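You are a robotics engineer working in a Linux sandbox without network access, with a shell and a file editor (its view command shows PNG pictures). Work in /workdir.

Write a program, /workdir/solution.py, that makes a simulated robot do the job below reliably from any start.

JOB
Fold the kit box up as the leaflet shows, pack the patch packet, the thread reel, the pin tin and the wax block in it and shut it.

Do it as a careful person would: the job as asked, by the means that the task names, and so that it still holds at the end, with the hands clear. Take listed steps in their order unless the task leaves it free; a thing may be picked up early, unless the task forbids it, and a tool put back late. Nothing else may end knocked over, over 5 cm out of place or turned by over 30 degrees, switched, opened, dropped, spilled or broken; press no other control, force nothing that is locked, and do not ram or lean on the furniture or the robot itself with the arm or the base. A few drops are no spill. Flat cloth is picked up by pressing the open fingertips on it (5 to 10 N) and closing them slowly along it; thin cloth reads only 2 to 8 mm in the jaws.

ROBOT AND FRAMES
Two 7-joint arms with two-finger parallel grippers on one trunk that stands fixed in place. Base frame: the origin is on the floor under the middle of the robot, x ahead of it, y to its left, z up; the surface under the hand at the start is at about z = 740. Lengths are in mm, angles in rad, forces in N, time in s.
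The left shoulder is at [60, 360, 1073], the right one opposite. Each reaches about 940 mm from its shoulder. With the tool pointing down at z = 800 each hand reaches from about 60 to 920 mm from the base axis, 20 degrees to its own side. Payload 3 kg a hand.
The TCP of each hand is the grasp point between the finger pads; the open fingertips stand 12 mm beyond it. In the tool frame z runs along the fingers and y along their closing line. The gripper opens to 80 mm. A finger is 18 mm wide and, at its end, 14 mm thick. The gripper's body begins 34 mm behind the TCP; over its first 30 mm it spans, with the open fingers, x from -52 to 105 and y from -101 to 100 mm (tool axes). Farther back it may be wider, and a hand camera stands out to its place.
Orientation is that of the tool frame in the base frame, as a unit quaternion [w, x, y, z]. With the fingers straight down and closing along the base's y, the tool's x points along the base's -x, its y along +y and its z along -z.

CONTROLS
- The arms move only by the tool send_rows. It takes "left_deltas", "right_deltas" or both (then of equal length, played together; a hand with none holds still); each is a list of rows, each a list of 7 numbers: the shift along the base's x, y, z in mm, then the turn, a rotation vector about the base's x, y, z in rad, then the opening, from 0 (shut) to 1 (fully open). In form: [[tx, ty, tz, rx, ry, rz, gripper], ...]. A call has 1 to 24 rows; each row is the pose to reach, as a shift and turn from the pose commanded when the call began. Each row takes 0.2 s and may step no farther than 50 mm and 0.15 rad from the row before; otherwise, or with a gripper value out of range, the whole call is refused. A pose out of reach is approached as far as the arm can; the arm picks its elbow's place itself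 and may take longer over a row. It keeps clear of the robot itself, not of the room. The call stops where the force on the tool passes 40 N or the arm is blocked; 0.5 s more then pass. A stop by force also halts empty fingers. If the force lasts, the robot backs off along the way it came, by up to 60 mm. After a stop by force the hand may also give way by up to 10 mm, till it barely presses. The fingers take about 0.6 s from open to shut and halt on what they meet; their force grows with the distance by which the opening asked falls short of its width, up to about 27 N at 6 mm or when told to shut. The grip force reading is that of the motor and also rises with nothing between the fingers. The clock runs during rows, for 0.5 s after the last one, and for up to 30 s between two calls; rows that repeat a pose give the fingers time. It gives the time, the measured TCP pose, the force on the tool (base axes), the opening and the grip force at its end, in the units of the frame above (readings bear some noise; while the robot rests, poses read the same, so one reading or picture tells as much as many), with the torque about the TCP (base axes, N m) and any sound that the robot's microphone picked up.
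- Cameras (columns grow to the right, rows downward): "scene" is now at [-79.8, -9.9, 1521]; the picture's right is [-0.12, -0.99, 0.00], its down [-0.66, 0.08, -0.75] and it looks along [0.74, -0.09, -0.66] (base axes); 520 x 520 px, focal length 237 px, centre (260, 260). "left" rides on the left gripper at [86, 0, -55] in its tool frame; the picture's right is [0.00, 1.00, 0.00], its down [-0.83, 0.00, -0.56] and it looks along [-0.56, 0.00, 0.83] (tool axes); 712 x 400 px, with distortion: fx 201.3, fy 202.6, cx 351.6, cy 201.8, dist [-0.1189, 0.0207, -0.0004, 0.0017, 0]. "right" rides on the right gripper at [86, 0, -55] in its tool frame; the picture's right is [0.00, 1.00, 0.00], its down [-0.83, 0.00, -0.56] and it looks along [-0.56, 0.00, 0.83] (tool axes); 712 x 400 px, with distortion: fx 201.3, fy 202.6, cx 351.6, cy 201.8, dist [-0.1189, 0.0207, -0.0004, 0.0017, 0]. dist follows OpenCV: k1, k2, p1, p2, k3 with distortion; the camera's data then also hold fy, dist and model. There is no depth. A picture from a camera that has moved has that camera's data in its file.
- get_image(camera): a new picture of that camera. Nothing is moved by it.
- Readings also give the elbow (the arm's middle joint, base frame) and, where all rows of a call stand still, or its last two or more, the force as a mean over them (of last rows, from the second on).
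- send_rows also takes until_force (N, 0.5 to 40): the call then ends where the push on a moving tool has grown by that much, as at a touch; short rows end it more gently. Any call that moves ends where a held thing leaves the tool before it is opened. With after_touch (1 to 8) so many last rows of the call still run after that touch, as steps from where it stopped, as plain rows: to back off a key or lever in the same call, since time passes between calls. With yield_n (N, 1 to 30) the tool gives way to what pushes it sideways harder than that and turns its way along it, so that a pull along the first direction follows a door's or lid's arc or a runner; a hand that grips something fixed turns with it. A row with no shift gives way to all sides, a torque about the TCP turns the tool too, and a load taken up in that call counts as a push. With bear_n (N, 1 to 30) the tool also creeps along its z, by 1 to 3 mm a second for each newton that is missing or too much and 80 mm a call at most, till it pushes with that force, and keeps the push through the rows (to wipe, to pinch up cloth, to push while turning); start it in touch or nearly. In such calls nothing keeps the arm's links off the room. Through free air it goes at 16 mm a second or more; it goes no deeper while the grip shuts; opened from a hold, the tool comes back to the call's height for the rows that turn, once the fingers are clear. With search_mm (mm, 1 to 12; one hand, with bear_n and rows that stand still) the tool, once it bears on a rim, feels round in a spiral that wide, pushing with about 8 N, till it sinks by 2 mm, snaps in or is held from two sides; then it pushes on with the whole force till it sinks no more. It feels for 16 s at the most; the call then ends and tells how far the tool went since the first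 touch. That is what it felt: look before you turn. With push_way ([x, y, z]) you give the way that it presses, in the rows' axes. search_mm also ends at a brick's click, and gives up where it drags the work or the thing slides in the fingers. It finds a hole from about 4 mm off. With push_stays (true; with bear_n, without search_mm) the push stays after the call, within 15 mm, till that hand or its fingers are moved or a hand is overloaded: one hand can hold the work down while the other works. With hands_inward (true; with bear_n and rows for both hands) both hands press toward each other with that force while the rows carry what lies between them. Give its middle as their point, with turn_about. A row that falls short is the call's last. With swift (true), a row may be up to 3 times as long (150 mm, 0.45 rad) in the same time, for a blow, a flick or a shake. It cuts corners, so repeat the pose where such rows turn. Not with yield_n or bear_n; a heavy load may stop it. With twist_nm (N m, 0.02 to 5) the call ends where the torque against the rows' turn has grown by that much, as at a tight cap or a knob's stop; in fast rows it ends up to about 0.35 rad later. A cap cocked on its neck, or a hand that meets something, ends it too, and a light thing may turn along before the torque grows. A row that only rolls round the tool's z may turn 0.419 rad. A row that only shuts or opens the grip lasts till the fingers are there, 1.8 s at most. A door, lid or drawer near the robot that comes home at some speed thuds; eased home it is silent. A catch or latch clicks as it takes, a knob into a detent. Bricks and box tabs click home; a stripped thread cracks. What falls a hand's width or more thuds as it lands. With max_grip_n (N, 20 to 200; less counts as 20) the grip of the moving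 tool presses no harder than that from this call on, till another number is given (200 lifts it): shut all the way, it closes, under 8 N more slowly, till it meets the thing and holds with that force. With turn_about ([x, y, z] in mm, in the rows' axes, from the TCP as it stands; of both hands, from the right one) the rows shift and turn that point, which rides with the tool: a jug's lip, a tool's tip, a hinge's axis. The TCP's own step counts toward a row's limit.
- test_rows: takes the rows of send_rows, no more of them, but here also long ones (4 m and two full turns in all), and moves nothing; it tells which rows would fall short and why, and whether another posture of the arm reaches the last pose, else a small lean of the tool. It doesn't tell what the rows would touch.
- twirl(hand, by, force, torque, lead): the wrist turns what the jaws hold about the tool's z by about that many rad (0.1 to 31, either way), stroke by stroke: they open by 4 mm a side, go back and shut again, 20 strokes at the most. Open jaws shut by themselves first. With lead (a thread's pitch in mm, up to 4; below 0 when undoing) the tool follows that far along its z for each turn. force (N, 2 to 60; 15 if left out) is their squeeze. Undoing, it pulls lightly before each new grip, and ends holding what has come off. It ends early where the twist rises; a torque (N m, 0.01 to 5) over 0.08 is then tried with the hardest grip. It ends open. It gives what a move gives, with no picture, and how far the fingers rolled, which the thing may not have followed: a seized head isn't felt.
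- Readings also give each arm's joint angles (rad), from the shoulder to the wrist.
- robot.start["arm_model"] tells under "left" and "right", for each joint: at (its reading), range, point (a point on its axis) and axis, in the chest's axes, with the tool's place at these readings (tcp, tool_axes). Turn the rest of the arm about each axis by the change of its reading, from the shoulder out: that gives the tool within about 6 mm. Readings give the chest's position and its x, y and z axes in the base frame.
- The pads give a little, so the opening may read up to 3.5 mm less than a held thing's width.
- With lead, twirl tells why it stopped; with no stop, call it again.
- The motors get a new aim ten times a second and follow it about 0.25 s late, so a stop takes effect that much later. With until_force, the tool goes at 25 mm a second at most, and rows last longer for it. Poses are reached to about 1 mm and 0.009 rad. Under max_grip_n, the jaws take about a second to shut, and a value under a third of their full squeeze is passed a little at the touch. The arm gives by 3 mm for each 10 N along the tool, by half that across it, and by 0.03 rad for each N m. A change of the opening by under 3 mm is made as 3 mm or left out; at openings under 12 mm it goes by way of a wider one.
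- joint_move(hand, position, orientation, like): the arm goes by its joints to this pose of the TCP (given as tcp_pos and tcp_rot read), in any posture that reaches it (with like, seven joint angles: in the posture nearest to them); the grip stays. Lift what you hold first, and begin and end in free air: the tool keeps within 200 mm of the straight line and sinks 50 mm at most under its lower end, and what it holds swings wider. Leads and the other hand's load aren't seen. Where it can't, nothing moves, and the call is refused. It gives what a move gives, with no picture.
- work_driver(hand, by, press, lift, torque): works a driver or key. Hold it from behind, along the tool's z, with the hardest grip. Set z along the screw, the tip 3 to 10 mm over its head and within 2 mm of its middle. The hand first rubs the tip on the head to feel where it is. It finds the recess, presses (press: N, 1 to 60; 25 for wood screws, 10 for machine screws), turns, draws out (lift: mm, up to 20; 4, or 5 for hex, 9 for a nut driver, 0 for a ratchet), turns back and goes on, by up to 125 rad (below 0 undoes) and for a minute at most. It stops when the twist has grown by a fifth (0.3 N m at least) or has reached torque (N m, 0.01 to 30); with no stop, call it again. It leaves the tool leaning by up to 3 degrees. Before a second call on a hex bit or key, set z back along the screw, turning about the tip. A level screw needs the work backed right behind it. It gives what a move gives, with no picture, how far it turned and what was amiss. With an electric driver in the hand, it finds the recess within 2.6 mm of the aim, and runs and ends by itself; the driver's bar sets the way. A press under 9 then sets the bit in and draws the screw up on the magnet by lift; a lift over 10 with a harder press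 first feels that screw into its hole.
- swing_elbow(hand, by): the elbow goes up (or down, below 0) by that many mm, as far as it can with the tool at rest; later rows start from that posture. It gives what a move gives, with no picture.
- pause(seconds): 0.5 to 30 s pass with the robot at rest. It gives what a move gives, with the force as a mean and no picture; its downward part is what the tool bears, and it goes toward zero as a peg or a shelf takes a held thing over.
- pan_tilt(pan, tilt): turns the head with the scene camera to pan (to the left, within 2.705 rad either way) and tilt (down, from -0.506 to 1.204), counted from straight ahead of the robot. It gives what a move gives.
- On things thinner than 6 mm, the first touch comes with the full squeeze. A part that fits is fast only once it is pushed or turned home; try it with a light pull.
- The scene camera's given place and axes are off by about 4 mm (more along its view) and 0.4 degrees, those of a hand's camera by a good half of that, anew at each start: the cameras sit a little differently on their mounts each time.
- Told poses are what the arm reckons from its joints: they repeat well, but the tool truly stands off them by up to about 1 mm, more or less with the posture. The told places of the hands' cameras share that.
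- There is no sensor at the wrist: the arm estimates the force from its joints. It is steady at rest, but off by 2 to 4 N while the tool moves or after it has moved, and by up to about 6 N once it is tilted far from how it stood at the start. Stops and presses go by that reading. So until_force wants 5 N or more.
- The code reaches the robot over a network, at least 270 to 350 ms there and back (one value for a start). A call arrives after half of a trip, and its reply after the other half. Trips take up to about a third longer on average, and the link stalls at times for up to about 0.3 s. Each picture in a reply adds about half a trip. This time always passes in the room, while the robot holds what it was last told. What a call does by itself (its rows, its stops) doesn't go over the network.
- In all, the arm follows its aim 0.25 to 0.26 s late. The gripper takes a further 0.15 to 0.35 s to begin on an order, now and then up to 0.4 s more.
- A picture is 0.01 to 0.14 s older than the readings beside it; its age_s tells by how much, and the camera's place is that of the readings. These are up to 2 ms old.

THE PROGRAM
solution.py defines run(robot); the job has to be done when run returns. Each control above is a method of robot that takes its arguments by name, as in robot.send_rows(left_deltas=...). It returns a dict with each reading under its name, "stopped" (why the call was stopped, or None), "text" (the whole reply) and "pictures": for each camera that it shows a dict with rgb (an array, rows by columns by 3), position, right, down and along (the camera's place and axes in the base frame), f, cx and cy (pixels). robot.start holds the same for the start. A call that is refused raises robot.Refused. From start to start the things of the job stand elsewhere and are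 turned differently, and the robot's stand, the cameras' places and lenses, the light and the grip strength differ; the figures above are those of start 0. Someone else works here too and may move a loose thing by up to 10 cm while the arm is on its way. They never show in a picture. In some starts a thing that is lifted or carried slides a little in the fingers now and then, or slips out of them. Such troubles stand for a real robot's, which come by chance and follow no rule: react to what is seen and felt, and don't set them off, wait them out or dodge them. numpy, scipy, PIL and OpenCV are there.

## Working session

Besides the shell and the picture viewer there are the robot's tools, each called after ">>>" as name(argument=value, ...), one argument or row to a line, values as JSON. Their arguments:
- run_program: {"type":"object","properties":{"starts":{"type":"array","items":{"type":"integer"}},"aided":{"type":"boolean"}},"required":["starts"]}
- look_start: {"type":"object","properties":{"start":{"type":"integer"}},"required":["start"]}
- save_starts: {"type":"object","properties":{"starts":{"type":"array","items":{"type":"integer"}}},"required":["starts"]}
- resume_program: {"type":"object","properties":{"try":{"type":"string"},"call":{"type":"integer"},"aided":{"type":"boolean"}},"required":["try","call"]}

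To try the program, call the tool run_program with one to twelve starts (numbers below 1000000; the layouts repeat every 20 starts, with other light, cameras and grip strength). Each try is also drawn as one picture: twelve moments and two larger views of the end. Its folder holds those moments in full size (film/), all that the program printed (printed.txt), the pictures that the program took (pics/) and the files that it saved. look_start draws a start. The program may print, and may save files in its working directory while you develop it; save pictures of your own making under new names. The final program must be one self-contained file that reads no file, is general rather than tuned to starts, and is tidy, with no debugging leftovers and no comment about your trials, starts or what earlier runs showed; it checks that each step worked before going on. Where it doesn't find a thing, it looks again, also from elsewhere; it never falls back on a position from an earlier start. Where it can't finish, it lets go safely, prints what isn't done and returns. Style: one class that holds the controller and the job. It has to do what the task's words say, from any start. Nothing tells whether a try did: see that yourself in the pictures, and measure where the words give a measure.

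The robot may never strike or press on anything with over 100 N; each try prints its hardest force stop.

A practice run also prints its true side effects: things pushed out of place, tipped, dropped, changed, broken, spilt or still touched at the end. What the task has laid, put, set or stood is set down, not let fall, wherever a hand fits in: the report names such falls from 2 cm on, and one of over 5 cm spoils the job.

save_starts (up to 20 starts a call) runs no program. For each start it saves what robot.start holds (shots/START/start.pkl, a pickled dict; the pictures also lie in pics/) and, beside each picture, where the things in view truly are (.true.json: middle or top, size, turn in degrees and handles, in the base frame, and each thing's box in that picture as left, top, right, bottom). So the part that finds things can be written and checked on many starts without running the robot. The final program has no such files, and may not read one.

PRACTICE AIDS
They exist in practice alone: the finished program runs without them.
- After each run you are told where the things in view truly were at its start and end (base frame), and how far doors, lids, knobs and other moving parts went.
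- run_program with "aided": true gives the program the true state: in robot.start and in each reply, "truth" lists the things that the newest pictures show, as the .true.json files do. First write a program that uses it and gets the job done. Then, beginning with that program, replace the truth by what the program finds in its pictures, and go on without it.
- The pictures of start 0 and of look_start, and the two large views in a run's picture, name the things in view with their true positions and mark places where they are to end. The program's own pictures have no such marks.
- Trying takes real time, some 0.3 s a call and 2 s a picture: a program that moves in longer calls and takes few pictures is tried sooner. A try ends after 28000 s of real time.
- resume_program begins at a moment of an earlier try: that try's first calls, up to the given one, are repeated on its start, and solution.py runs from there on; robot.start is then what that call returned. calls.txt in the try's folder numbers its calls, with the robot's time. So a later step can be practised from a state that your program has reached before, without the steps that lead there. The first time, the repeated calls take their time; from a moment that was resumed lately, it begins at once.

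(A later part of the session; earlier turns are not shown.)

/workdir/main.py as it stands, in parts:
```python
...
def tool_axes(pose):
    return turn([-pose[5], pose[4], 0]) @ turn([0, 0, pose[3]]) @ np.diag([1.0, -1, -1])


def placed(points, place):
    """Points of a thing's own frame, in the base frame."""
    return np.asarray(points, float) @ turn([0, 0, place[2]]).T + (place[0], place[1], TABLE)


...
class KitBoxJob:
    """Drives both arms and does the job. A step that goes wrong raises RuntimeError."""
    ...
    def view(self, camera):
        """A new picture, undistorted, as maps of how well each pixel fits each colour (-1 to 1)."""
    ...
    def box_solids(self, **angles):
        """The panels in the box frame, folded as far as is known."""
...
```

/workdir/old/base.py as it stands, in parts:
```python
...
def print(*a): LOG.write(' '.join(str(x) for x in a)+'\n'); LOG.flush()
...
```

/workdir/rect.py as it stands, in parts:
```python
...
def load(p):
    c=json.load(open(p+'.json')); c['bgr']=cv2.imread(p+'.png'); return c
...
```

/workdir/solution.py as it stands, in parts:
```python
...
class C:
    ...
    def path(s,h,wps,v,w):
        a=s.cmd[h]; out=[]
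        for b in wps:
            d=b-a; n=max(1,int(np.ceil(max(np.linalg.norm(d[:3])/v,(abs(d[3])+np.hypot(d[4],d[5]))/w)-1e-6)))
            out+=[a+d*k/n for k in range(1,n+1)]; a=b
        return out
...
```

```bash
cd /workdir && cat kin.py old/fake.py; cat tv.py col.py m.py L; ls runs old; cat runs/038*/calls.txt | head -5
```

```text
import numpy as np, pickle, cv2
from scipy.spatial.transform import Rotation as Rot
AM=pickle.load(open('/workdir/shots/0/start.pkl','rb'))['arm_model']
def rvm(v):
    t=np.linalg.norm(v)
    if t<1e-12: return np.eye(3)
    k=v/t; K=np.array([[0,-k[2],k[1]],[k[2],0,-k[0]],[-k[1],k[0],0]])
    return np.eye(3)+np.sin(t)*K+(1-np.cos(t))*K@K
def fk(h,q):
    m=AM[h]; R=np.eye(3); t=np.array([0,0,1073.1]); P=[];Ax=[]
    for i in range(7):
        p=np.array(m['point'][i]); a=np.array(m['axis'][i]); a=a/np.linalg.norm(a)
        P.append(R@p+t); Ax.append(R@a)
        Q=rvm(a*(q[i]-m['at'][i])); t=t+R@(p-Q@p); R=R@Q
    return R@np.array(m['tcp'])+t, R@np.array(m['tool_axes']).T, np.array(P), np.array(Ax)
def ik(h,q,p,R):
    q=np.array(q,float); rg=np.array(AM[h]['range'])
    for it in range(40):
        p0,R0,P,Ax=fk(h,q); e=np.r_[(p-p0)/300,Rot.from_matrix(R@R0.T).as_rotvec()]
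        if np.abs(e).max()<1e-3: break
        J=np.vstack([np.cross(Ax,p0-P).T/300,Ax.T])
        m=np.minimum(q-rg[:,0],rg[:,1]-q); W=np.diag(np.clip(m/0.3,0.05,1))
        dq=W@J.T@np.linalg.solve(J@W@J.T+1e-3*np.eye(6),e)
        q=np.clip(q+dq*min(1,0.2/np.abs(dq).max()),rg[:,0],rg[:,1])
    return q,np.abs(e).max()*300,np.minimum(q-rg[:,0],rg[:,1]-q).min()
def line(a,b,r,d=14):
    n=int(np.linalg.norm(b-a)/d)+2
    return np.c_[np.linspace(a,b,n),np.full(n,r)]
def A(*a): return np.array(a,float)
def _hand():
    S=[line(A(0,-80,-54),A(0,80,-54),20,10)]
    for x in (-11,11):
        for z in (-65,-85,-103): S.append(line(A(x,-82,z),A(x,82,z),21,12))
    S+=[line(A(-40,0,-57),A(-40,0,-85),13),A(90,0,-62,17)[None],line(A(88,0,-62),A(30,0,-90),8)]
    return np.vstack(S)
HAND=_hand()
def spheres(h,q,g):
    p,R,P,Ax=fk(h,q); T=lambda v:p+R@v
    H=np.c_[HAND[:,:3]@R.T+p,HAND[:,3]]
    F=[line(T(A(0,s*(g/2+7),3)),T(A(0,s*(g/2+14),-30)),10,8) for s in (1,-1)]
    W=P[4]; E=P[3]; d=(E-W)/np.linalg.norm(E-W)
    L=[line(T(A(0,0,-135)),T(A(0,0,-235)),48),line(T(A(0,-65,-135)),T(A(0,65,-135)),24),line(T(A(0,0,-207)),W,54),
       line(W-Ax[5]*55,W+Ax[5]*55,58),line(W+Ax[5]*70,W+Ax[5]*45+d*170,38),line(W-Ax[5]*70,W-Ax[5]*45+d*170,38),line(W,E,64,25),line(E,P[0],75,30)]
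    return H,np.vstack(F),np.vstack(L)
def gap(a,b):
    D=np.linalg.norm(a[:,None,:3]-b[None,:,:3],axis=2)-a[:,3,None]-b[None,:,3]
    return D.min()
# blank: name -> parent, hinge point, hinge axis, outline
def mir(P): return [(-x,y) for x,y in P]
def rect(a,b,c,d): return [(a,c),(b,c),(b,d),(a,d)]
PAN={'floor':(None,None,None,rect(-86.5,86.5,-81.6,81.6)),
 'front wall':('floor',(0,-81.6),(-1,0),rect(-87,87,-132.6,-81.6)),'wall top':('front wall',(0,-132.6),(-1,0),rect(-83,83,-139.3,-132.6)),
 'inner wall':('wall top',(0,-139.3),(-1,0),rect(-82,82,-188.5,-139.3)),'back wall':('floor',(0,81.6),(1,0),rect(-86,86,81.6,132.6)),
 'lid':('back wall',(0,132.6),(1,0),rect(-82,82,132.6,286)),'lid flap':('lid',(0,286),(1,0),[(-76,286),(76,286),(65,328),(-65,328)])}
for n,s in (('right',1),('left',-1)):
    f=(lambda P:P) if s>0 else mir
    PAN[n+' side']=('floor',(86.5*s,0),(0,-s),f(rect(86.5,137.8,-78.3,78.3)))
    PAN[n+' front ear']=(n+' side',(0,-78.3),(-1,0),f([(89,-78.3),(136,-78.3),(136,-120),(127,-137),(89,-137)]))
    PAN[n+' back ear']=(n+' side',(0,78.3),(1,0),f([(89,78.3),(136,78.3),(136,117),(127,136),(89,136)]))
    PAN[n+' lid wing']=('lid',(82*s,0),(0,-s),f([(82,139),(96,146),(112,163),(125,187),(125,263),(82,279)]))
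def panels(ang):
    T={}; out={}
    for n,(par,hp,ax,pl) in PAN.items():
        if par is None: R,t=np.eye(3),A(0,0,1.5)
        else:
            R0,t0=T[par]; Q=rvm(A(*ax,0)*np.radians(ang.get(n,0))); p=A(*hp,0); R=R0@Q; t=t0+R0@(p-Q@p)
        T[n]=(R,t); out[n]=np.c_[np.array(pl),np.zeros(len(pl))]@R.T+t
    return out
def draw(ang,hands,title='',sc=1.15):
    """hands: list of (p,R,g) in the box frame; three orthographic views"""
    views=[(A(0,1,0),A(0,0,1),(-230,350),(-5,215)),(A(1,0,0),A(0,0,1),(-170,170),(-5,215)),(A(0,1,0),A(-1,0,0),(-230,350),(-145,145))]
    ims=[]
    for k,(u,v,ur,vr) in enumerate(views):
        s=sc if k<2 else sc*220/290
        im=np.full((int(220*sc),int((ur[1]-ur[0])*s),3),255,'u1')
        pr=lambda P:np.c_[(P@u-ur[0])*s,(vr[1]-P@v)*s].round().astype('i4')
        for n,P in panels(ang).items(): cv2.polylines(im,[pr(P)],True,(0,140,0) if 'ear' in n else (200,0,200) if 'wing' in n or 'flap' in n else (20,70,150),1,cv2.LINE_AA)
        for (p,R,g),col in zip(hands,((255,0,0),(0,0,255))):
            B=[[(x,y,z) for x,y,z in [(a*20,b*93,-34) for a in(1,-1) for b in(1,-1)]+[(a*32,b*100,c) for a in(1,-1) for b in(1,-1) for c in(-55,-120)]],[(x,y,z) for x in(75,100) for y in(-12,12) for z in(-49,-75)]]
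            for sg in (1,-1):
                B.append([(x,sg*(g/2+y),z) for x in(-9,9) for y in(0,14) for z in(12,-6)]); B.append([(x,sg*(g/2+y),z) for x in(-9,9) for y,z in((4,-6),(14,-6),(12,-34),(26,-34))])
            for b in B: cv2.polylines(im,[cv2.convexHull(pr(np.array(b,float)@R.T+p))],True,col,1,cv2.LINE_AA)
        cv2.rectangle(im,(0,0),(im.shape[1]-1,im.shape[0]-1),(180,180,180)); ims.append(im)
    im=np.hstack(ims); cv2.putText(im,title,(4,14),0,.45,(0,0,0),1,cv2.LINE_AA); return im
"""offline dry run: reach and arm-arm clearance for a program"""
import sys,numpy as np,pickle,kin,os
from scipy.spatial.transform import Rotation as Rot
class Fake:
    class Refused(Exception): pass
    def __init__(s,mod,start=6,box=None):
        s.mod=mod; d=pickle.load(open(f'/workdir/shots/{start}/start.pkl','rb')); s.q={h:np.array(d[h+'_joint angles']) for h in('left','right')}; s.g={'left':80,'right':80}
        s.box=box
        if os.environ.get('Q'):
            S=pickle.load(open(os.environ['Q'],'rb'))[-1]; s.q={h:np.array(S['q'][h]) for h in s.q}
        s.start=s.reply(); s.rep=[]
    def reply(s):
        r={'stopped':None,'text':'','t':0,'pictures':{}}
        for h in s.q:
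            p,R,_,_=kin.fk(h,s.q[h]); x=Rot.from_matrix(R).as_quat()
            r.update({h+'_tcp_pos':p,h+'_tcp_rot':[x[3],*x[:3]],h+'_width':s.g[h],h+'_grasp_force':0,h+'_contact_force':[0,0,0],h+'_joint angles':s.q[h]})
        r['truth']=[{'name':'kit box','centre':[*s.box[:2],741],'yaw':s.box[2],'tilt':0}]+[{'name':'kit box '+n,'now':0,'centre':[0,0,0]} for n in kin.PAN]
        return r
    def plan(s,P,tag,c):
        n=len(next(iter(P.values()))); worst=[1e9,1e9,0,9,9,1e9]
        for i in range(n):
            for h in P:
                v=P[h][i]; s.q[h],e,m=kin.ik(h,s.q[h],v[:3],s.mod.tool(v)); s.g[h]=v[6]
                worst[2]=max(worst[2],e); worst[3]=min(worst[3],m); worst[4]=min(worst[4],s.q[h][5])
            if i%2==0 or i==n-1:
                a=kin.spheres('left',s.q['left'],s.g['left']); b=kin.spheres('right',s.q['right'],s.g['right'])
                worst[0]=min(worst[0],kin.gap(np.vstack(a[:2]),np.vstack(b[:2]))); worst[1]=min(worst[1],kin.gap(a[2],np.vstack(b)),kin.gap(b[2],np.vstack(a)))
                al=np.vstack([a[0],a[2],b[0],b[2]]); worst[5]=min(worst[5],((745-al[:,0])*0.82+(al[:,2]-740)*0.57-al[:,3]).min())
        s.rep.append((tag,list(P),worst))
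    def send_rows(s,**k): return s.reply()
    def get_image(s,**k): return s.reply()
    def pause(s,**k): return s.reply()
    def report(s,all=False):
        for i,(tag,hs,w) in enumerate(s.rep):
            bad=w[0]<15 or w[1]<25 or w[2]>1 or w[3]<0.12 or w[4]<0.1 or w[5]<10
            if bad or (all and tag): print('!!' if bad else '  ',i,tag,''.join(h[0] for h in hs),'hands %.0f arms %.0f ikerr %.1f lim %.2f q6 %.2f leaflet %.0f'%tuple(w))
if __name__=='__main__':
    os.makedirs('/tmp/fk',exist_ok=True); sys.path.insert(0,'/workdir'); os.chdir('/tmp/fk'); import solution
    r=Fake(solution,box=[float(x) for x in sys.argv[1:4]]); solution.run(r); r.report(len(sys.argv)>4)
"""offline vision test on the saved starts"""
import sys,pickle,time,numpy as np,cv2
import main
from main import *
from col import truth
np.set_printoptions(precision=1,suppress=True,linewidth=200)
class Rb:
    def __init__(s,d): s.start=d
    def get_image(s,camera): return s.start
class J(KitBoxJob):
    def rest(s,h): pass
for s in range(20):
    d=pickle.load(open(f'shots/{s}/start.pkl','rb')); T=truth(s); j=J(Rb(d)); t0=time.time()
    try: j.survey()
    except RuntimeError as e: print(s,e); continue
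    tp=lambda n:np.array([*T[n]['centre'][:2],T[n]['yaw']])
    def err(p,n,sym=360): e=p-tp(n); e[2]=(e[2]+sym/2)%sym-sym/2; return e
    o=f'{s:2d} {time.time()-t0:.1f}s box{err(j.box,"kit box")} '
    for n in THINGS: o+=f'{n[:3]}{err(j.things[n],n,THINGS[n]["symmetry"]).round() if n in j.things else None} '
    lf=j.leaflet; o+=f'leaf {lf[0,0]:.0f},{lf[0,1]:.0f}..{lf[39,1]:.0f}' if len(lf) else 'noleaf'
    if 'box leaflet' in T: o+=str(T['box leaflet']['centre'][:2])
    for h in (L,R):
        try: v=j.look(h); o+=f' {h[0]}{err(j.box,"kit box")}{j.contrast(v,{"card":j.box_solids()},j.box):.2f}'
        except RuntimeError as e: o+=f' {h[0]} -'
    print(o)
import json,pickle,glob,numpy as np,cv2
from rect import proj
np.set_printoptions(precision=2,suppress=True,linewidth=200)
def truth(s):
    T={}
    for f in glob.glob(f'shots/{s}/pics/*.true.json'):
        for t in json.load(open(f))['things']: T.setdefault(t['name'],t)
    return T
if __name__=='__main__':
  R={}
  for s in range(20):
    T=truth(s); d=pickle.load(open(f'shots/{s}/start.pkl','rb'))
    for cam,c in d['pictures'].items():
        L=np.log(c['rgb'].astype('f4')+4); F=np.dstack([L[...,0]-L[...,1],L[...,1]-L[...,2],L[...,1]])
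        def med(n,X,Y,z):
            t=T[n]; a=np.radians(t['yaw']); X,Y=np.meshgrid(np.linspace(*X,9),np.linspace(*Y,9))
            P=np.stack([t['centre'][0]+X*np.cos(a)-Y*np.sin(a),t['centre'][1]+X*np.sin(a)+Y*np.cos(a),X*0+z],-1).reshape(-1,3)
            return at(P)
        def at(P):
            uv,zz=proj(c,P); uv=uv.round().astype(int); H,W=F.shape[:2]
            if zz.min()<10 or uv.min()<0 or uv[:,0].max()>=W or uv[:,1].max()>=(H if cam=='scene' else 255): return None
            return np.median(F[uv[:,1],uv[:,0]],0)
        card=med('kit box',(-70,70),(-60,60),743)
        if card is None: continue
        b=T['kit box']['centre']
        g=lambda x,y:at(np.array([[x+i,y+j,740.] for i in range(-20,21,5) for j in range(-20,21,5)]))
        o=dict(card=2*card,table=g(340,100),packet=med('patch packet',(35,55),(-15,15),760),band=med('patch packet',(-12,12),(-15,15),760),reel=med('thread reel',(-14,14),(-14,14),768),tin=med('pin tin',(-25,25),(-14,14),759),wax=med('wax block',(-10,10),(-10,10),758),mat=g(b[0]+20,b[1]+215) if s in(4,6,9,10,11,15,18) else None)
        for k,v in o.items():
            if v is not None: R.setdefault((k,cam=='scene'),[]).append(v-card)
  for k in sorted(R): v=np.array(R[k]); print(k,len(v),'med',np.median(v,0),'lo',np.percentile(v,5,axis=0),'hi',np.percentile(v,95,axis=0))
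import sys,glob,cv2,numpy as np,os
# montage: m.py [run] [cols] [scale] [picks]
runs=sorted(glob.glob('runs/*'))
a=sys.argv[1:]
run=runs[-1] if not a or a[0]=='-' else [r for r in runs if os.path.basename(r).startswith(a[0])][-1]
cols=int(a[1]) if len(a)>1 else 2; sc=float(a[2]) if len(a)>2 else 1
fs=[f for f in sorted(glob.glob(run+'/pics/*.png')) if not os.path.basename(f).startswith('000')]
if len(a)>3:
    idx=[]
    for t in a[3].split(','):
        if ':' in t:
            i,j=t.split(':'); idx+=list(range(len(fs)))[int(i) if i else None:int(j) if j else None]
        else: idx.append(int(t))
    fs=[fs[i] for i in idx]
ims=[]
for f in fs:
    im=cv2.imread(f)
    if 'scene' in f: im=cv2.resize(im[160:360,82:438],(712,400),interpolation=cv2.INTER_CUBIC)
    else: im=im[::-1,::-1].copy()
    im=cv2.convertScaleAbs(im,alpha=1.25)
    im=cv2.resize(im,None,fx=sc,fy=sc,interpolation=cv2.INTER_AREA if sc<1 else cv2.INTER_CUBIC)
    cv2.putText(im,os.path.basename(f)[:-4],(5,15),0,.5,(0,0,255),1); ims.append(im)
while len(ims)%cols: ims.append(ims[0]*0)
cv2.imwrite('v/a.png',np.vstack([np.hstack(ims[i:i+cols]) for i in range(0,len(ims),cols)]))
print(run,len(fs))
#!/bin/bash
cat $(ls -d /workdir/runs/* | tail -1)/log.txt | sed 's/ gf=[0-9.]*//; s/w=0.0//; s/ t0//' | awk '{printf "%s%s", $0, (/^ +#|EXTRA|^[^ ]*$/ ? "\n" : "")}' | sed 's/  */ /g; s/\[ /[/g; s/\.0,/,/g; s/\.0\]/]/g' | sed -n "${1:-1},\$p"
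old:
base.py
core.py
dev037.py
dev038.py
e1.py
e2.py
fake.py
fall.py
geo.py
ops.py
sn.py
srch.py
tab.py
tabl.py

runs:
002_start0
003_start6
004_start6
005_start6
006_start6
007_start6
008_start8
009_start8
010_start8
011_start8
012_start8
013_start2
014_start2
015_start2
016_start10
017_start10
018_start10
019_start10
019_start17
019_start18
020_start10
021_start10
022_start10
023_start10
024_start10
025_start10
026_start10
027_start10
028_start10
029_start10
030_start10
031_start10
032_start10
033_start10
034_start10
035_start10
036_start10
037_start10
038_start10
1 5.1 s send_rows
2 5.5 s get_image
3 7.6 s send_rows
4 10.0 s send_rows
5 11.7 s send_rows
```

```bash
cd /workdir && for r in 027 028 029 030 031 032 033 034 035; do echo "== $r"; ls -d runs/$r*; sed -n '/^def run/,$p' runs/$r*/solution.py 2>/dev/null| head -30; done
```

```text
== 027
runs/027_start10
def run(robot):
    c=C(robot); c.pic('left'); c.frame(); h='left'
    def test(top,secs,s=1):
        n=A(s,0); along=A(0,-55); L=51.3; hinge=86.5; r=41
        def P(d,z): return c.at(h,*(n*(d+14)+along),z,270,0,(0,-6))
        push=lambda t:P(hinge+r*cosd(t)+1.5*sind(t),HZ+r*sind(t)-1.5*cosd(t))
        c.move(**{h:[P(hinge+30,80),P(hinge+30,42)]})
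        c.move(**{h:[push(t) for t in np.arange(top,75,-7)[::-1]]},v=8,tag=f'over{top}')
        for _ in range(secs//30): c.robot.pause(seconds=30)
        c.move(**{h:[push(top)]},tag=f'held{secs}')
        c.move(**{h:[push(t) for t in np.arange(top,85,-10)]+[P(hinge+30,42)]},v=14,tag='rel')
    test(139,0); test(139,30); test(139,60); test(150,0); test(160,0); test(150,60)
== 028
runs/028_start10
def run(robot):
    c=C(robot); c.pic('left'); c.frame(); h='left'
    def test(top,secs,s=1):
        n=A(s,0); along=A(0,-55); L=51.3; hinge=86.5; r=43
        def P(d,z): return c.at(h,*(n*(d+14)+along),z,270,0,(0,-6))
        push=lambda t:P(hinge+r*cosd(t)+1.5*sind(t),HZ+r*sind(t)-1.5*cosd(t))
        c.move(**{h:[c.up(h,100),P(hinge+30,88),P(hinge+30,42)]})
        c.move(**{h:[push(t) for t in np.arange(146,75,-7)[::-1]]+[push(t) for t in np.linspace(148,top,12)]},v=8,tag=f'over{top}')
        if secs: c.robot.pause(seconds=secs)
        c.move(**{h:[push(top)]},tag=f'held{secs}')
        c.move(**{h:[push(t) for t in np.arange(top,85,-10)]+[P(hinge+30,42)]},v=14,tag='rel')
    test(164,4,-1); test(172,4,1)
    c.move(left=[c.up(h,110)]); c.pic(h)
    rehold(c,'right',0,165,0,80,z=40)
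    ear(c,h,-1,-1,140); c.pic('left')
    ear(c,h,1,-1,140); c.pic('left')
    c.move(left=[c.at('left',0,-220,120,270),c.at('left',18,-220,120,360)])
    rehold(c,'right',-55,95,180,80,z=90); c.pic('left'); c.frame()
    front(c,'left','right')
    c.pic('left')
== 029
runs/029_start10
def run(robot):
    c=C(robot); c.pic('left'); c.frame(); h='left'
    rehold(c,'right',0,165,0,80,z=40)
    ear(c,h,-1,-1,162); 
    ear(c,h,1,-1,162); c.pic('left')
    c.move(left=[c.at('left',0,-220,120,270),c.at('left',18,-220,120,360)])
    rehold(c,'right',-55,95,180,80,z=90); c.pic('left'); c.frame()
    front(c,'left','right')
    c.pic('left')
== 030
runs/030_start10
def run(robot):
    c=C(robot); c.frame(); h='left'; X=18
    c.cmd[h]=c.at(h,X,-81.5,14,0,14)
    for z in (12,9,6,3,0,-2):
        c.move(**{h:[c.at(h,X,-85,z,0,14)]*3},v=1.5,tag=f'down{z}')
    c.pic(h)
    c.move(**{h:[c.at(h,X,-78.3,0,0,0)]*4},v=3,tag='squeeze')
    c.move(**{h:[c.at(h,X,-78.3,9,0,0)]+[c.at(h,X,-78.3,9,0,14)]*3+[c.at(h,X,-78.3,9,0,40)]*2+[c.at(h,X,-78.3,100,0,40)]},v=10,tag='rel')
    c.pic('left')
== 031
runs/031_start10
def run(robot):
    c=C(robot); c.frame(); L,R='left','right'
    letgo(c,R,130); c.move(right=[c.at(R,-55,200,150,180,80),c.at(R,0,200,150,90,80)])
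    c.move(left=[c.at(L,0,-78.3,80,0,40),c.at(L,0,-78.3,22,0,40)],v=20); c.move(left=[c.at(L,0,-78.3,22,0,0)]*3,tag='pinch')
    carry(c,L,0,-78.3,22,0,480,45,180,g=40); c.pic(L); c.frame()
    c.move(right=[c.at(R,0,305,100,90,80)]); hold(c,R,0,305,90,80,(0,8),force=18)
    for s in (1,-1): ear(c,L,s,1,165,flip=180); c.pic(L)
    for s in (-1,1):
        letgo(c,R,90); c.move(right=[c.at(R,0,380,90,90,0)]); c.move(left=[c.at(L,s*151,200,100,270)]); c.move(right=[c.at(R,-30*s,380,90,90+90*s,0),c.at(R,-30*s,288,60,90+90*s,0)]); c.pic(L); c.frame()
        hold(c,R,-30*s,288,90+90*s,0,(-12 if s>0 else 4,0))
        lift(c,L,R,(s,0),82,43,(0,200),270)
    letgo(c,R,90); c.move(right=[c.at(R,0,308,90,90,80)]); hold(c,R,0,308,90,80,(0,10)); c.pic(L); c.frame()
    bend2(c,L,(1,0),82,43,(0,202),270,176,15,lean=(0,-10))
    bend2(c,L,(-1,0),82,43,(0,202),270,176,0,lean=(0,-10))
    letgo(c,R,100); c.move(right=[c.at(R,-40,360,100,180)],left=[c.at(L,20,165,100,270,0)]); c.pic(R); c.frame()
    hold(c,L,20,165,270,0,(0,-15))
    lift(c,R,L,(0,1),286,42,(-30,0),180)
    letgo(c,L,90); c.move(left=[c.at(L,0,130,90,270,80)],right=[c.at(R,0,360,100,90)]); hold(c,L,0,130,270,80,(0,-8)); c.pic(R); c.frame()
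    bend2(c,R,(0,1),286,42,(0,0),90,176,15,half=9)
    c.pic(R)
== 032
runs/032_start10
def run(robot):
    c=C(robot); c.frame(); L,R='left','right'
    letgo(c,R,100); c.move(right=[c.at(R,-40,360,100,180)],left=[c.at(L,20,165,100,270,0)]); c.pic(R); c.frame()
    hold(c,L,20,165,270,0,(0,-15))
    lift(c,R,L,(0,1),286,42,(-30,0),180)
    letgo(c,L,90); c.move(left=[c.at(L,0,130,90,270,80)],right=[c.at(R,0,360,100,90)]); hold(c,L,0,130,270,80,(0,-8)); c.pic(R); c.frame()
    P=lambda t:c.at(R,0,286+(42 if t<=90 else 33)*cosd(t)+1.5*sind(t)+9,max(5,1.5+42*sind(t)-9) if t<=90 else 1.5+33*sind(t)-1.5*cosd(t),90,0)
    c.move(right=[c.at(R,0,350,90,90),c.at(R,0,350,14,90)]); c.move(right=[c.at(R,0,342,5,90)]+[P(t) for t in range(20,90,8)],v=8,tag='80')
    for t in range(95,177,10):
        c.move(right=[P(t-5),P(t)],v=4,tag=f'{t}')
        if c.F(R)[1]>16: break
    c.pic(R); c.pic(L)
    c.move(right=[P(u) for u in range(t,85,-10)]+[c.at(R,0,330,33,90),c.at(R,0,330,90,90)],v=14,tag='rel'); c.pic(R)
== 033
runs/033_start10
def run(robot):
    c=C(robot); c.frame(); L,R='left','right'
    if type(robot).__name__=='Fake': c.move(left=[c.at(L,20,165,3,270,0,(0,-15))])
    c.move(right=[c.at(R,0,360,100,90)]); c.pic(R); c.frame()
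    bend2(c,R,(0,1),286,42,(0,0),90,176,15,half=9,lean=(0,10))
    c.pic(R)
    letgo(c,L,100); c.pic(L)
== 034
runs/034_start10
def run(robot):
    c=C(robot); c.frame(); L,R='left','right'
    c.move(left=[c.at(L,0,-83,110,270,0,(0,-35))]); c.pic(L); c.frame()
    presser(c,L)
    P=lambda *a,**k:lidpose(c,R,*a,**k)
    def E(i,z): return c.at(R,0,287.5-i,z,90,0,pt=(-9,0,12))
    c.move(right=[E(-14,90),E(-14,14)]); c.move(right=[E(-10,4),E(-8,1),E(-6,-.5),E(6,-.5)],v=1.5,tag='touch')
    c.move(right=[P(a,0,152.7,0,6) for a in(.5,1,2,4,6,8,10)],v=8,tag='10')
    c.move(right=[P(15,0,150,5,4),P(20,0,146,10,2),P(25,0,142,15,0),P(30,0,138,20,0)],v=12,tag='30')
    c.move(right=[P(a,0,135,a-10) for a in range(35,56,5)],v=15,tag='55')
    c.move(right=[P(a,0,135,45) for a in range(60,91,5)],v=15,tag='90')
    c.move(right=[P(90,b,135,45) for b in (5,10,15,20)],v=15,tag='b20'); c.pic(L); c.pic('scene')
    c.move(right=[P(90,b,135,45) for b in (10,0)]+[P(a,0,135,min(45,a-10)) for a in range(85,29,-5)],v=25,tag='back')
    c.move(right=[c.at(R,0,300,100,90,0,(0,20))],tag='off'); c.pic(L); c.pic('scene')
== 035
runs/035_start10
def run(robot):
    c=C(robot); c.frame(); L,R='left','right'
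    c.move(left=[c.at(L,0,-83,110,270,0,(0,-35))]); c.pic(L); c.frame()
    presser(c,L)
    P=lambda *a,**k:lidpose(c,R,*a,**k)
    def W(a,g=0,back=0):
        p=A(81.6,HZ)+140*A(cosd(a),sind(a))+21*A(-sind(a),cosd(a))+back*A(sind(38-a),cosd(38-a))
        return c.at(R,-82,p[0],p[1],90,g,(0,38-a))
    c.move(right=[W(0,30,110),W(0,30,40)]); c.move(right=[W(0,30)],v=10); c.move(right=[W(0,0)]*3,tag='pinch')
    for a in (10,30,60): c.move(right=[W(u) for u in np.linspace(a/2,a,5)],v=10,tag=f'{a}')
    c.pic(L)
    c.move(right=[W(u) for u in np.linspace(60,28,6)],v=20,tag='28'); c.move(right=[W(28,30)]*3+[W(28,30,90)],tag='free'); c.pic(L)
    c.move(right=[c.at(R,0,330,170,90,0,(0,30)),c.at(R,0,330,60,90,0,(0,45),pt=(-9,0,12))])
    c.move(right=[P(a,0,130,45) for a in range(15,46,5)],v=15,tag='45')
    c.move(right=[P(a,0,130,45) for a in range(50,71,5)],v=15,tag='70')
    c.move(right=[P(a,0,130-(a-70)*2,45) for a in range(75,91,5)],v=15,tag='90')
    c.move(right=[P(90,2,40,45,1)],v=10,tag='d40'); c.pic(L); c.pic('scene')
```

```bash
cd /workdir && for r in 020 021 022 023 024 025 026; do echo "== $r"; sed -n '/^def run/,$p' runs/$r*/solution.py 2>/dev/null| head -22; done; ls runs/038*/ runs/038*/pics runs/029*/pics; cat runs/038*/calls.txt | tail -3; cat shots/10/pics/*scene*.true.json | python3 -c "
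import json,sys
d=json.load(sys.stdin)
for t in d['things']: print({k:v for k,v in t.items() if k not in ('box',)})"
```

```text
== 020
def run(robot):
    c=C(robot); c.frame(); first(c,*globals().get('FIRST',('left',-1)))
    if 'FIRST' in globals(): return
    c.move(left=[c.at('left',-165,-45,130,270)]); c.move(right=[c.at('right',25,45,130,0,0)])
    c.pic('left'); c.frame()
    hold(c,'right',25,45,0,0,depth=12)
    lift(c,'left','right',(-1,0),86.5,51.3,(0,-45),270)
    rehold(c,'right',0,105,0,80); c.pic('right'); c.frame()
    for s in (-1,1): bend(c,'left',(s,0),86.5,51.3,(0,-55),270,139,20,lean=(0,-6))
    for s in (-1,1): ear(c,'left',s,-1,270,140,lean=(0,-15))
    c.move(left=[c.at('left',0,-220,120,270),c.at('left',18,-220,120,360)])
    c.pic('left')
    rehold(c,'right',-55,95,180,80,z=90); c.frame()
    front(c,'left')
    c.pic('left')
== 021
def run(robot):
    c=C(robot)
    if STAGE<1: c.frame(); first(c,*globals().get('FIRST',('left',-1)))
    if 'FIRST' in globals(): return
    if STAGE: c.pic('left'); c.frame()
    c.move(left=[c.at('left',-165,-45,130,270)]); c.move(right=[c.at('right',25,45,130,0,0)])
    c.pic('left'); c.frame()
    hold(c,'right',25,45,0,0)
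    lift(c,'left','right',(-1,0),86.5,51.3,(0,-45),270)
    rehold(c,'right',0,105,0,80); c.pic('right'); c.frame()
    for s in (-1,1): bend(c,'left',(s,0),86.5,51.3,(0,-55),270,139,20,lean=(0,-6))
    for s in (-1,1): ear(c,'left',s,-1,270,140,lean=(0,-15))
    c.move(left=[c.at('left',0,-220,120,270),c.at('left',18,-220,120,360)])
    c.pic('left')
    rehold(c,'right',-55,95,180,80,z=90); c.frame()
    front(c,'left')
    c.pic('left')
== 022
def run(robot):
    c=C(robot); c.pic('left'); c.frame(); h='left'; s=-1; e=-1; az=270
    c.cmd['right'][2]-=7.8
    def P(t,z=22,r=44,lean=(0,-8)):
        u=A(-s*sind(t),e*cosd(t)); m=A(s*cosd(t),e*sind(t))
        k=np.clip((t-80)/40,0,1)
        XY=A(s*89,e*78.3)+r*u+m*(1.5+14*abs(m[0])+9*abs(m[1]))
        return c.at(h,*XY,z,az,0,A(*lean)*k)
    c.move(left=[P(-32,90),P(-32)])
    for t in range(-10,141,15):
        c.move(left=[P(t-10),P(t-5),P(t)],v=10,tag=f'ear{t}')
        if t in (35,80,110,140): c.pic('left')
    c.move(**{h:[P(t) for t in np.linspace(140,60,8)]+[P(55,90)]},v=14,tag='rel')
    c.pic('left')
== 023
def run(robot):
    c=C(robot); c.pic('left'); c.frame(); h='left'
    rehold(c,'right',0,165,0,80,z=40)
    ear(c,h,-1,-1,140,steps=1); c.pic('left')
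    ear(c,h,1,-1,140); c.pic('left')
    c.move(left=[c.at('left',0,-220,120,270),c.at('left',18,-220,120,360)])
    c.pic('left')
    rehold(c,'right',-55,95,180,80,z=90); c.frame()
    front(c,'left')
    c.pic('left')
== 024
def run(robot):
    c=C(robot); c.pic('left'); c.frame(); h='left'
    rehold(c,'right',0,165,0,80,z=40)
    ear(c,h,-1,-1,140,steps=1); c.pic('left')
    ear(c,h,1,-1,140); c.pic('left')
    c.move(left=[c.at('left',0,-220,120,270),c.at('left',18,-220,120,360)])
    c.pic('left')
    rehold(c,'right',-55,95,180,80,z=90); c.frame()
    front(c,'left')
    c.pic('left')
== 025
def run(robot):
    c=C(robot); c.pic('left'); c.frame(); h='left'
    rehold(c,'right',-55,95,180,80,z=90); c.frame()
    front(c,'left')
    c.pic('left')
== 026
def run(robot):
    c=C(robot); c.pic('left'); c.frame(); h='left'
    front(c,'left','right')
    c.pic('left')
runs/029_start10/pics:
094_left.json
094_left.png
120_left.json
120_left.png
129_left.json
129_left.png
156_left.json
156_left.png
160_left.json
160_left.png

runs/038_start10/:
calls.txt
film
film.png
log.txt
pics
printed.txt
snaps.pkl
solution.py

runs/038_start10/pics:
297_scene.json
297_scene.png
304_left.json
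304_left.png
307_left.json
307_left.png
310_left.json
310_left.png
312_left.json
312_left.png
315_left.json
315_left.png
316_scene.json
316_scene.png
258 718.6 s pause
259 718.9 s get_image
260 719.5 s get_image
{'name': 'kit box', 'centre': [600.0, -53.0, 741.0], 'size': [173.0, 163.0, 3.0], 'yaw': 161.0, 'tilt': 0, 'foot_top_z': [740.0, 743.0]}
{'name': 'patch packet', 'centre': [672.0, 293.0, 750.0], 'size': [125.0, 46.0, 20.0], 'yaw': 21.0, 'tilt': 0, 'foot_top_z': [740.0, 760.0]}
{'name': 'kit box inside', 'top': [599.0, -55.0, 743.0], 'size': [146.0, 126.0], 'yaw': 161.0}
{'name': 'thread reel', 'centre': [442.0, 164.0, 754.0], 'size': [40.0, 40.0, 28.0], 'yaw': -60.0, 'tilt': 0, 'foot_top_z': [740.0, 768.0]}
{'name': 'pin tin', 'centre': [540.0, 354.0, 749.0], 'size': [58.0, 36.0, 19.0], 'yaw': -16.0, 'tilt': 0, 'foot_top_z': [740.0, 759.0]}
{'name': 'wax block', 'centre': [595.0, 202.0, 749.0], 'size': [36.0, 42.0, 18.0], 'yaw': -26.0, 'tilt': 0, 'foot_top_z': [740.0, 758.0]}
{'name': 'kit box left back ear', 'centre': [671.0, -191.0, 741.0], 'handles': [[654.0, -208.0, 741.0]], 'moves': 'turns', 'axis': [-0.95, 0.33, 0.0], 'pivot': [681.0, -164.0, 741.0], 'now': 0.0, 'shut_open': [90.0, 0.0]}
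{'name': 'kit box back wall', 'centre': [565.0, -155.0, 741.0], 'moves': 'turns', 'axis': [-0.95, 0.33, 0.0], 'pivot': [573.0, -130.0, 741.0], 'now': -0.0, 'shut_open': [90.0, 0.0]}
{'name': 'kit box left lid wing', 'centre': [627.0, -287.0, 741.0], 'handles': [[637.0, -303.0, 741.0]], 'moves': 'turns', 'axis': [-0.33, -0.95, 0.0], 'pivot': [609.0, -278.0, 741.0], 'now': 0.0, 'shut_open': [90.0, 0.0]}
{'name': 'kit box left side', 'centre': [706.0, -90.0, 741.0], 'moves': 'turns', 'axis': [-0.33, -0.95, 0.0], 'pivot': [682.0, -81.0, 741.0], 'now': 0.0, 'shut_open': [90.0, 0.0]}
{'name': 'kit box lid', 'centre': [532.0, -251.0, 741.0], 'moves': 'turns', 'axis': [-0.95, 0.33, 0.0], 'pivot': [557.0, -178.0, 741.0], 'now': 0.0, 'shut_open': [90.0, 0.0]}
{'name': 'kit box right front ear', 'centre': [529.0, 85.0, 741.0], 'handles': [[540.0, 105.0, 741.0]], 'moves': 'turns', 'axis': [0.95, -0.33, 0.0], 'pivot': [519.0, 58.0, 741.0], 'now': -0.0, 'shut_open': [90.0, 0.0]}
{'name': 'kit box right back ear', 'centre': [459.0, -118.0, 741.0], 'handles': [[456.0, -140.0, 741.0]], 'moves': 'turns', 'axis': [-0.95, 0.33, 0.0], 'pivot': [468.0, -90.0, 741.0], 'now': 0.0, 'shut_open': [90.0, 0.0]}
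{'name': 'box leaflet', 'centre': [894.0, -45.0, 873.0], 'size': [420.0, 193.0, 265.0], 'yaw': -88.0, 'tilt': 0, 'foot_top_z': [740.0, 1005.0]}
{'name': 'kit box right lid wing', 'centre': [435.0, -221.0, 741.0], 'handles': [[416.0, -227.0, 741.0]], 'moves': 'turns', 'axis': [0.33, 0.95, 0.0], 'pivot': [454.0, -224.0, 741.0], 'now': 0.0, 'shut_open': [90.0, 0.0]}
{'name': 'kit box left front ear', 'centre': [741.0, 12.0, 741.0], 'handles': [[739.0, 37.0, 741.0]], 'moves': 'turns', 'axis': [0.95, -0.33, 0.0], 'pivot': [732.0, -16.0, 741.0], 'now': -0.0, 'shut_open': [90.0, 0.0]}
```

View /workdir/start0/pics/000_scene.png

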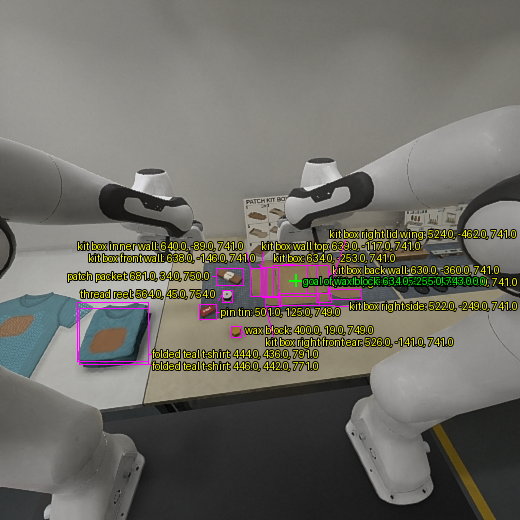

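```bash
cd /workdir && cat runs/029*/pics/120_left.json | head -c 900; echo; python3 - <<'E'
import pickle,glob,os
for r in sorted(glob.glob('runs/0[0-3]*')):
    if not os.path.exists(r+'/snaps.pkl'): continue
    S=pickle.load(open(r+'/snaps.pkl','rb')); P=[s for s in S if ' pic ' in s['tag']]
    print(r,len(P),[os.path.basename(f)[:-4] for f in sorted(glob.glob(r+'/pics/*.png'))])
E
nproc; free -g | head -2
```

```text
{"position": [400.1, -12.0, 892.4], "right": [0.9997, -0.0211, 0.005], "down": [-0.0203, -0.8256, 0.5639], "along": [-0.0077, -0.5639, -0.8258], "f": 201.3, "cx": 351.6, "cy": 201.8, "fy": 202.6, "dist": [-0.1189, 0.0207, -0.0004, 0.0017, 0], "model": "radial", "age_s": 0.027}
runs/013_start2 2 ['000_left', '000_right', '000_scene', '012_right', '029_scene']
runs/014_start2 1 ['000_left', '000_right', '000_scene', '002_right']
runs/015_start2 2 ['000_left', '000_right', '000_scene', '002_right', '010_left']
runs/016_start10 6 ['000_left', '000_right', '000_scene', '002_left', '028_left', '058_left', '071_scene', '080_left', '083_left']
runs/017_start10 1 ['000_left', '000_right', '000_scene', '006_left']
runs/018_start10 1 ['000_left', '000_right', '000_scene', '007_left']
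runs/019_start10 1 ['000_left', '000_right', '000_scene', '007_left']
runs/019_start17 1 ['000_left', '000_right', '000_scene', '007_left']
runs/019_start18 1 ['000_left', '000_right', '000_scene', '007_left']
runs/020_start10 2 ['000_left', '000_right', '000_scene', '003_left', '038_left']
runs/021_start10 3 ['038_left', '041_left', '060_right']
runs/022_start10 3 ['074_left', '081_left', '086_left']
runs/023_start10 1 ['075_left']
runs/024_start10 4 ['075_left', '094_left', '099_left', '102_left']
runs/025_start10 4 ['103_left', '114_scene', '123_left', '126_left']
runs/026_start10 2 ['112_left', '127_left']
runs/027_start10 1 ['075_left']
runs/028_start10 9 ['075_left', '093_left', '104_left', '110_left', '120_left', '135_left', '140_left', '143_left', '147_left']
runs/029_start10 5 ['094_left', '120_left', '129_left', '156_left', '160_left']
runs/030_start10 2 ['164_left', '167_left']
runs/031_start10 9 ['178_left', '190_left', '197_left', '203_left', '219_left', '235_left', '247_right', '263_right', '269_right']
runs/032_start10 5 ['236_left', '241_right', '257_right', '263_right', '264_left', '266_right']
runs/033_start10 3 ['261_right', '267_right', '270_left']
runs/034_start10 5 ['272_left', '274_left', '287_left', '288_scene', '291_left', '292_scene']
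runs/035_start10 5 ['273_left', '275_left', '286_left', '289_left', '296_left', '297_scene']
runs/036_start10 6 ['298_scene', '302_left', '305_left', '308_left', '312_left', '315_left', '316_scene']
runs/037_start10 5 ['262_right', '269_left', '286_left', '295_left', '296_scene']
runs/038_start10 6 ['297_scene', '304_left', '307_left', '310_left', '312_left', '315_left', '316_scene']
2
               total        used        free      shared  buff/cache   available
Mem:               3           0           3           0           0           3
```

```bash
cd /workdir && cat > ds.py <<'E'
"""near views of the chained start-10 runs with their truth"""
import pickle,glob,os,json,numpy as np,cv2
import main
from scipy.spatial.transform import Rotation as Rot
def load(f):
    c=json.load(open(f[:-4]+'.json')); c['rgb']=cv2.imread(f)[...,::-1]; return c
def old():
    out=[]
    for r in sorted(glob.glob('runs/0[1-3]*')):
        if not os.path.exists(r+'/snaps.pkl') or int(r[5:8])>38: continue
        S=[s for s in pickle.load(open(r+'/snaps.pkl','rb')) if ' pic ' in s['tag']]; k=0
        for f in sorted(glob.glob(r+'/pics/*.png')):
            cam=f[:-4].split('_')[-1]
            if '/000_' in f or cam=='scene': continue
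            c=load(f)
            for i in range(k,len(S)):
                s=S[i]; m=s['m'][cam]
                if s['tag'].endswith(cam) and np.linalg.norm(m[:3]+main.tool_axes(m)@[86,0,-55]-c['position'])<2.5 and 'kit box' in s['T']:
                    k=i+1; d={'pictures':{cam:c}}
                    for h in('left','right'):
                        q=Rot.from_matrix(main.tool_axes(s['m'][h])).as_quat(); d.update({h+'_tcp_pos':s['m'][h][:3],h+'_tcp_rot':[q[3],*q[:3]],h+'_width':s['m'][h][6]})
                    T=s['T']; b=T['kit box']
                    out.append(dict(name=r[5:8]+'/'+os.path.basename(f)[:-4],cam=cam,reply=d,T=T,box=np.array([*b['centre'][:2],b['yaw']]),fold={n:T.get('kit box '+n,{}).get('now',0) for n in main.PANELS})); break
    return out
class Rb:
    def __init__(s,d): s.start=d
    def get_image(s,camera): return s.start
if __name__=='__main__':
    for i,d in enumerate(old()): print(i,d['name'],d['box'],' '.join(f"{''.join(w[0] for w in n.split())}{a:.0f}" for n,a in d['fold'].items() if abs(a)>3))
E
python3 ds.py
```

```text
0 013/012_right [ 542. -213.   81.] 
1 014/002_right [ 539. -228.   69.] 
2 015/002_right [ 539. -228.   69.] 
3 015/010_left [ 539. -228.   69.] 
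4 016/002_left [600. -53. 161.] 
5 016/028_left [601. -53. 161.] 
6 016/058_left [602. -52. 161.] 
7 016/080_left [602. -52. 161.] 
8 016/083_left [602. -52. 161.] 
9 017/006_left [600. -53. 161.] 
10 018/007_left [601. -53. 161.] 
11 019/007_left [601. -53. 161.] 
12 019/007_left [ 606. -115.  161.] 
13 019/007_left [565. -88. 155.] 
14 020/003_left [600. -53. 161.] 
15 020/038_left [ 511. -150.  178.] rs49
16 021/038_left [ 511. -150.  178.] 
17 021/041_left [ 511. -150.  178.] rs49
18 021/060_right [ 512. -149.  179.] rs49 ls29
19 022/074_left [ 513. -149.  179.] rs80 ls80
20 022/081_left [ 512. -149.  179.] fw-4 rs80 ls106 lfe19
21 022/086_left [ 507. -154. -179.] fw-16 wt10 rs72 ls111 lfe38
22 023/075_left [ 513. -149.  179.] rs80 ls80
23 024/075_left [ 513. -149.  179.] rs80 ls80
24 024/094_left [ 513. -149.  179.] rs80 ls78 lfe72
25 024/099_left [ 513. -149.  179.] rs77 rfe72 ls78 lfe72
26 024/102_left [ 513. -149.  179.] rs77 rfe72 ls78 lfe72
27 025/103_left [ 513. -149.  179.] rfe72
28 025/123_left [ 514. -151.  179.] wt11 rs77 rfe72 ls77 lfe72
29 025/126_left [ 514. -151.  179.] wt11 rs77 rfe72 ls77 lfe72
30 026/112_left [ 513. -149.  179.] rfe72 ls77
31 026/127_left [ 514. -149.  179.] fw85 wt11 iw46 rfe88 ls73 lfe88
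32 027/075_left [ 513. -149.  179.] rs80 ls80
33 028/075_left [ 513. -149.  179.] rs80 ls80
34 028/093_left [ 513. -149.  179.] rs95 rfe-43 rbe-43 ls93 lfe-34 lbe-34
35 028/104_left [ 513. -149.  179.] rs95 rfe-43 rbe-43 ls86 lfe73 lbe-34
36 028/110_left [ 513. -149.  179.] rs85 rfe73 rbe-43 ls86 lfe73 lbe-34
37 028/120_left [ 513. -149.  179.] rs84 rfe73 rbe-43 ls84 lfe73 lbe-34
38 028/135_left [ 513. -150.  179.] fw84 wt16 iw41 rs84 rfe89 rbe-43 ls82 lfe88 lbe-34
39 028/140_left [ 513. -150.  179.] fw91 wt23 iw98 rs83 rfe92 rbe-43 ls82 lfe92 lbe-34
40 028/143_left [ 514. -150.  179.] fw90 wt31 iw116 rs86 rfe91 rbe-43 ls86 lfe91 lbe-34
41 028/147_left [ 514. -149.  179.] fw52 wt28 iw70 rs88 rfe86 rbe-43 ls88 lfe86 lbe-34
42 029/094_left [ 513. -149.  179.] rs95 rfe-43 rbe-43 ls93 lbe-34
43 029/120_left [ 514. -149.  179.] rs92 rfe86 rbe-43 ls92 lfe86 lbe-34
44 029/129_left [ 514. -149.  179.] rs92 rfe86 rbe-43 ls92 lfe86 lbe-34
45 029/156_left [ 514. -149.  179.] fw91 wt47 iw126 rs91 rfe90 rbe-43 ls91 lfe90 lbe-34
46 029/160_left [ 514. -149.  179.] fw52 wt28 iw77 rs91 rfe88 rbe-43 ls91 lfe88 lbe-34
47 030/164_left [ 514. -149.  179.] fw90 wt80 iw99 rs91 rfe90 ls91 lfe90 lbe-34
48 030/167_left [ 514. -149.  179.] fw90 wt79 iw100 rs91 rfe90 ls91 lfe90 lbe-34
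49 031/178_left [480.  44. 180.] fw90 wt77 iw102 rs91 rfe90 rbe-43 ls91 lbe-34
50 031/190_left [480.  44. 180.] fw90 wt77 iw102 rs88 rfe90 rbe91 ls91 lbe-34
51 031/197_left [481.  44. 180.] fw90 wt77 iw102 rs88 rfe90 rbe91 ls88 lbe91
52 031/203_left [481.  44. 180.] fw90 wt77 iw102 rs88 rfe90 rbe91 ls88 lbe91
53 031/219_left [ 475.   45. -179.] fw90 wt77 iw102 rs88 rfe90 rbe91 ls88 lbe91 llw26
54 031/235_left [481.  46. 180.] fw90 wt77 iw102 rs89 rfe90 rbe91 rlw28 ls88 lbe91 llw26
55 031/263_right [481.  47. 180.] fw90 wt77 iw102 lf28 rs89 rfe90 rbe91 rlw104 ls88 lbe91 llw90
56 031/269_right [485.  63. 179.] fw90 wt77 iw102 lf54 rs89 rfe90 rbe91 rlw104 ls88 lbe91 llw90
57 032/257_right [ 481.   46. -180.] wt77 iw102 lf29 rs89 rbe91 rlw28 ls88 lbe91 llw26
58 032/263_right [ 482.   48. -180.] wt77 iw102 l13 lf81 rs89 rbe91 rlw28 ls88 lbe91 llw26
59 032/264_left [ 482.   48. -180.] wt77 iw102 l13 lf81 rs89 rbe91 rlw28 ls88 lbe91 llw26
60 032/266_right [ 482.   47. -180.] wt77 iw102 lf44 rs89 rbe91 rlw28 ls88 lbe91 llw26
61 033/261_right [481.  46. 180.] iw102 lf28 rs89 rbe91 rlw104 ls88 lbe91 llw90
62 033/267_right [481.  46. 180.] iw102 lf104 rs89 rbe91 rlw104 ls88 lbe91 llw90
63 033/270_left [481.  47. 180.] wt77 iw102 lf104 rs89 rbe91 rlw104 ls88 lbe91 llw90
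64 034/274_left [481.  47. 180.] fw90 wt77 iw102 lf104 rs89 rbe91 rlw104 ls88 lbe91 llw90
65 034/287_left [481.  48. 180.] fw90 wt77 iw102 l18 lf104 rs89 rbe91 rlw103 ls89 lbe91 llw90
66 034/291_left [481.  48. 180.] fw90 wt77 iw102 l17 lf104 rs89 rbe91 rlw103 ls89 lbe91 llw90
67 035/275_left [481.  47. 180.] fw90 wt77 iw102 lf104 rs89 rbe91 rlw104 ls88 lbe91 llw90
68 035/286_left [481.  47. 180.] fw90 wt77 iw102 bw56 l4 lf104 rs89 rbe91 rlw104 ls89 lbe91 llw90
69 035/289_left [481.  47. 180.] fw90 wt77 iw102 bw27 lf104 rs89 rbe91 rlw104 ls89 lbe91 llw90
70 035/296_left [481.  47. 180.] fw90 wt77 iw102 bw89 l6 lf104 rs89 rbe91 rlw103 ls89 lbe91 llw90
71 036/302_left [481.  47. 180.] fw90 wt77 iw102 bw91 l46 lf104 rs89 rbe91 rlw103 ls89 lbe91 llw90
72 036/305_left [481.  47. 180.] fw90 wt77 iw102 bw90 l67 lf103 rs89 rbe91 rlw103 ls89 lbe92 llw90
73 036/308_left [481.  47. 180.] fw90 wt77 iw102 bw90 l80 lf103 rs89 rbe91 rlw103 ls89 lbe91 llw90
74 036/312_left [481.  47. 180.] fw90 wt77 iw102 bw91 l92 lf103 rs90 rbe91 rlw103 ls90 lbe91 llw90
75 036/315_left [482.  47. 180.] fw90 wt77 iw102 bw83 l64 lf103 rs90 rbe89 rlw103 ls90 lbe90 llw90
76 037/262_right [481.  46. 180.] iw102 lf28 rs89 rbe91 rlw104 ls88 lbe91 llw90
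77 037/269_left [481.  47. 180.] fw90 wt77 iw102 lf72 rs89 rbe91 rlw104 ls88 lbe91 llw90
78 037/286_left [ 482.   48. -180.] fw90 wt77 iw102 bw90 l64 lf72 rs89 rbe91 rlw103 ls89 lbe91 llw90
79 037/295_left [ 482.   48. -180.] fw90 wt77 iw102 bw90 l78 lf111 rs89 rbe91 rlw103 ls89 lbe91 llw90
80 038/304_left [ 482.   48. -180.] fw90 wt77 bw90 l92 lf88 rs90 rbe92 rlw103 ls90 lbe93 llw90
81 038/307_left [ 482.   48. -180.] fw90 wt77 bw88 l93 lf87 rs90 rbe90 rlw103 ls90 lbe90 llw90
82 038/310_left [ 482.   48. -180.] fw90 wt77 bw88 l93 lf87 rs90 rbe90 rlw103 ls90 lbe90 llw90
83 038/312_left [ 482.   48. -180.] fw90 wt77 bw88 l93 lf87 rs90 rbe90 rlw103 ls90 lbe90 llw90
84 038/315_left [ 482.   48. -180.] fw90 wt77 bw88 l93 lf87 rs90 rbe90 rlw103 ls90 lbe90 llw90
```

```bash
cd /workdir && cat > ov.py <<'E'
import sys,cv2,numpy as np,main,ds
from main import *
def undist(c,cam):
    focal, size = (355, (780, 780)) if cam == 'scene' else (300, (1100, 620))
    K=np.array([[c['f'],0,c['cx']-.5],[0,c.get('fy',c['f']),c['cy']-.5],[0,0,1]]); I=np.array([[focal,0,size[0]/2],[0,focal,size[1]/2],[0,0,1]])
    m=cv2.initUndistortRectifyMap(K,np.array(c.get('dist',np.zeros(5)),float),None,I,size,cv2.CV_32FC1)
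    return cv2.remap(np.ascontiguousarray(c['rgb'][...,::-1]),*m,cv2.INTER_CUBIC)
def wire(im,view,solids,col=(0,255,0)):
    for s in solids:
        for face in np.split(s,2)[1:]:
            for a,b in zip(face,np.roll(face,1,0)):
                P=(np.linspace(a,b,30)-view['position'])@view['matrix'].T; P=P[P[:,2]>8]
                if len(P)>1: cv2.polylines(im,[np.round(16*P[:,:2]/P[:,2:]).astype('i4')],False,col,1,cv2.LINE_AA,4)
if __name__=='__main__':
    D=ds.old(); ims=[]
    for i in map(int,sys.argv[1].split(',')):
        d=D[i]; j=KitBoxJob(ds.Rb(d['reply'])); j.box=d['box']; j.fold=d['fold']; v=j.view(d['cam'])
        im=cv2.convertScaleAbs(undist(d['reply']['pictures'][d['cam']],d['cam']),alpha=1.3)
        if len(sys.argv)>2: wire(im,v,[placed(s,j.box) for s in j.box_solids()])
        im=im[:520,130:970].copy(); cv2.putText(im,f"{i} {d['name']}",(5,18),0,.6,(0,0,255),1); ims.append(im)
    cv2.imwrite('v/a.png',np.vstack([np.hstack(ims[i:i+2]) for i in range(0,len(ims),2)]))
E
python3 ov.py 14,17,44,49,54,62 1
```

```text
(no output)
```

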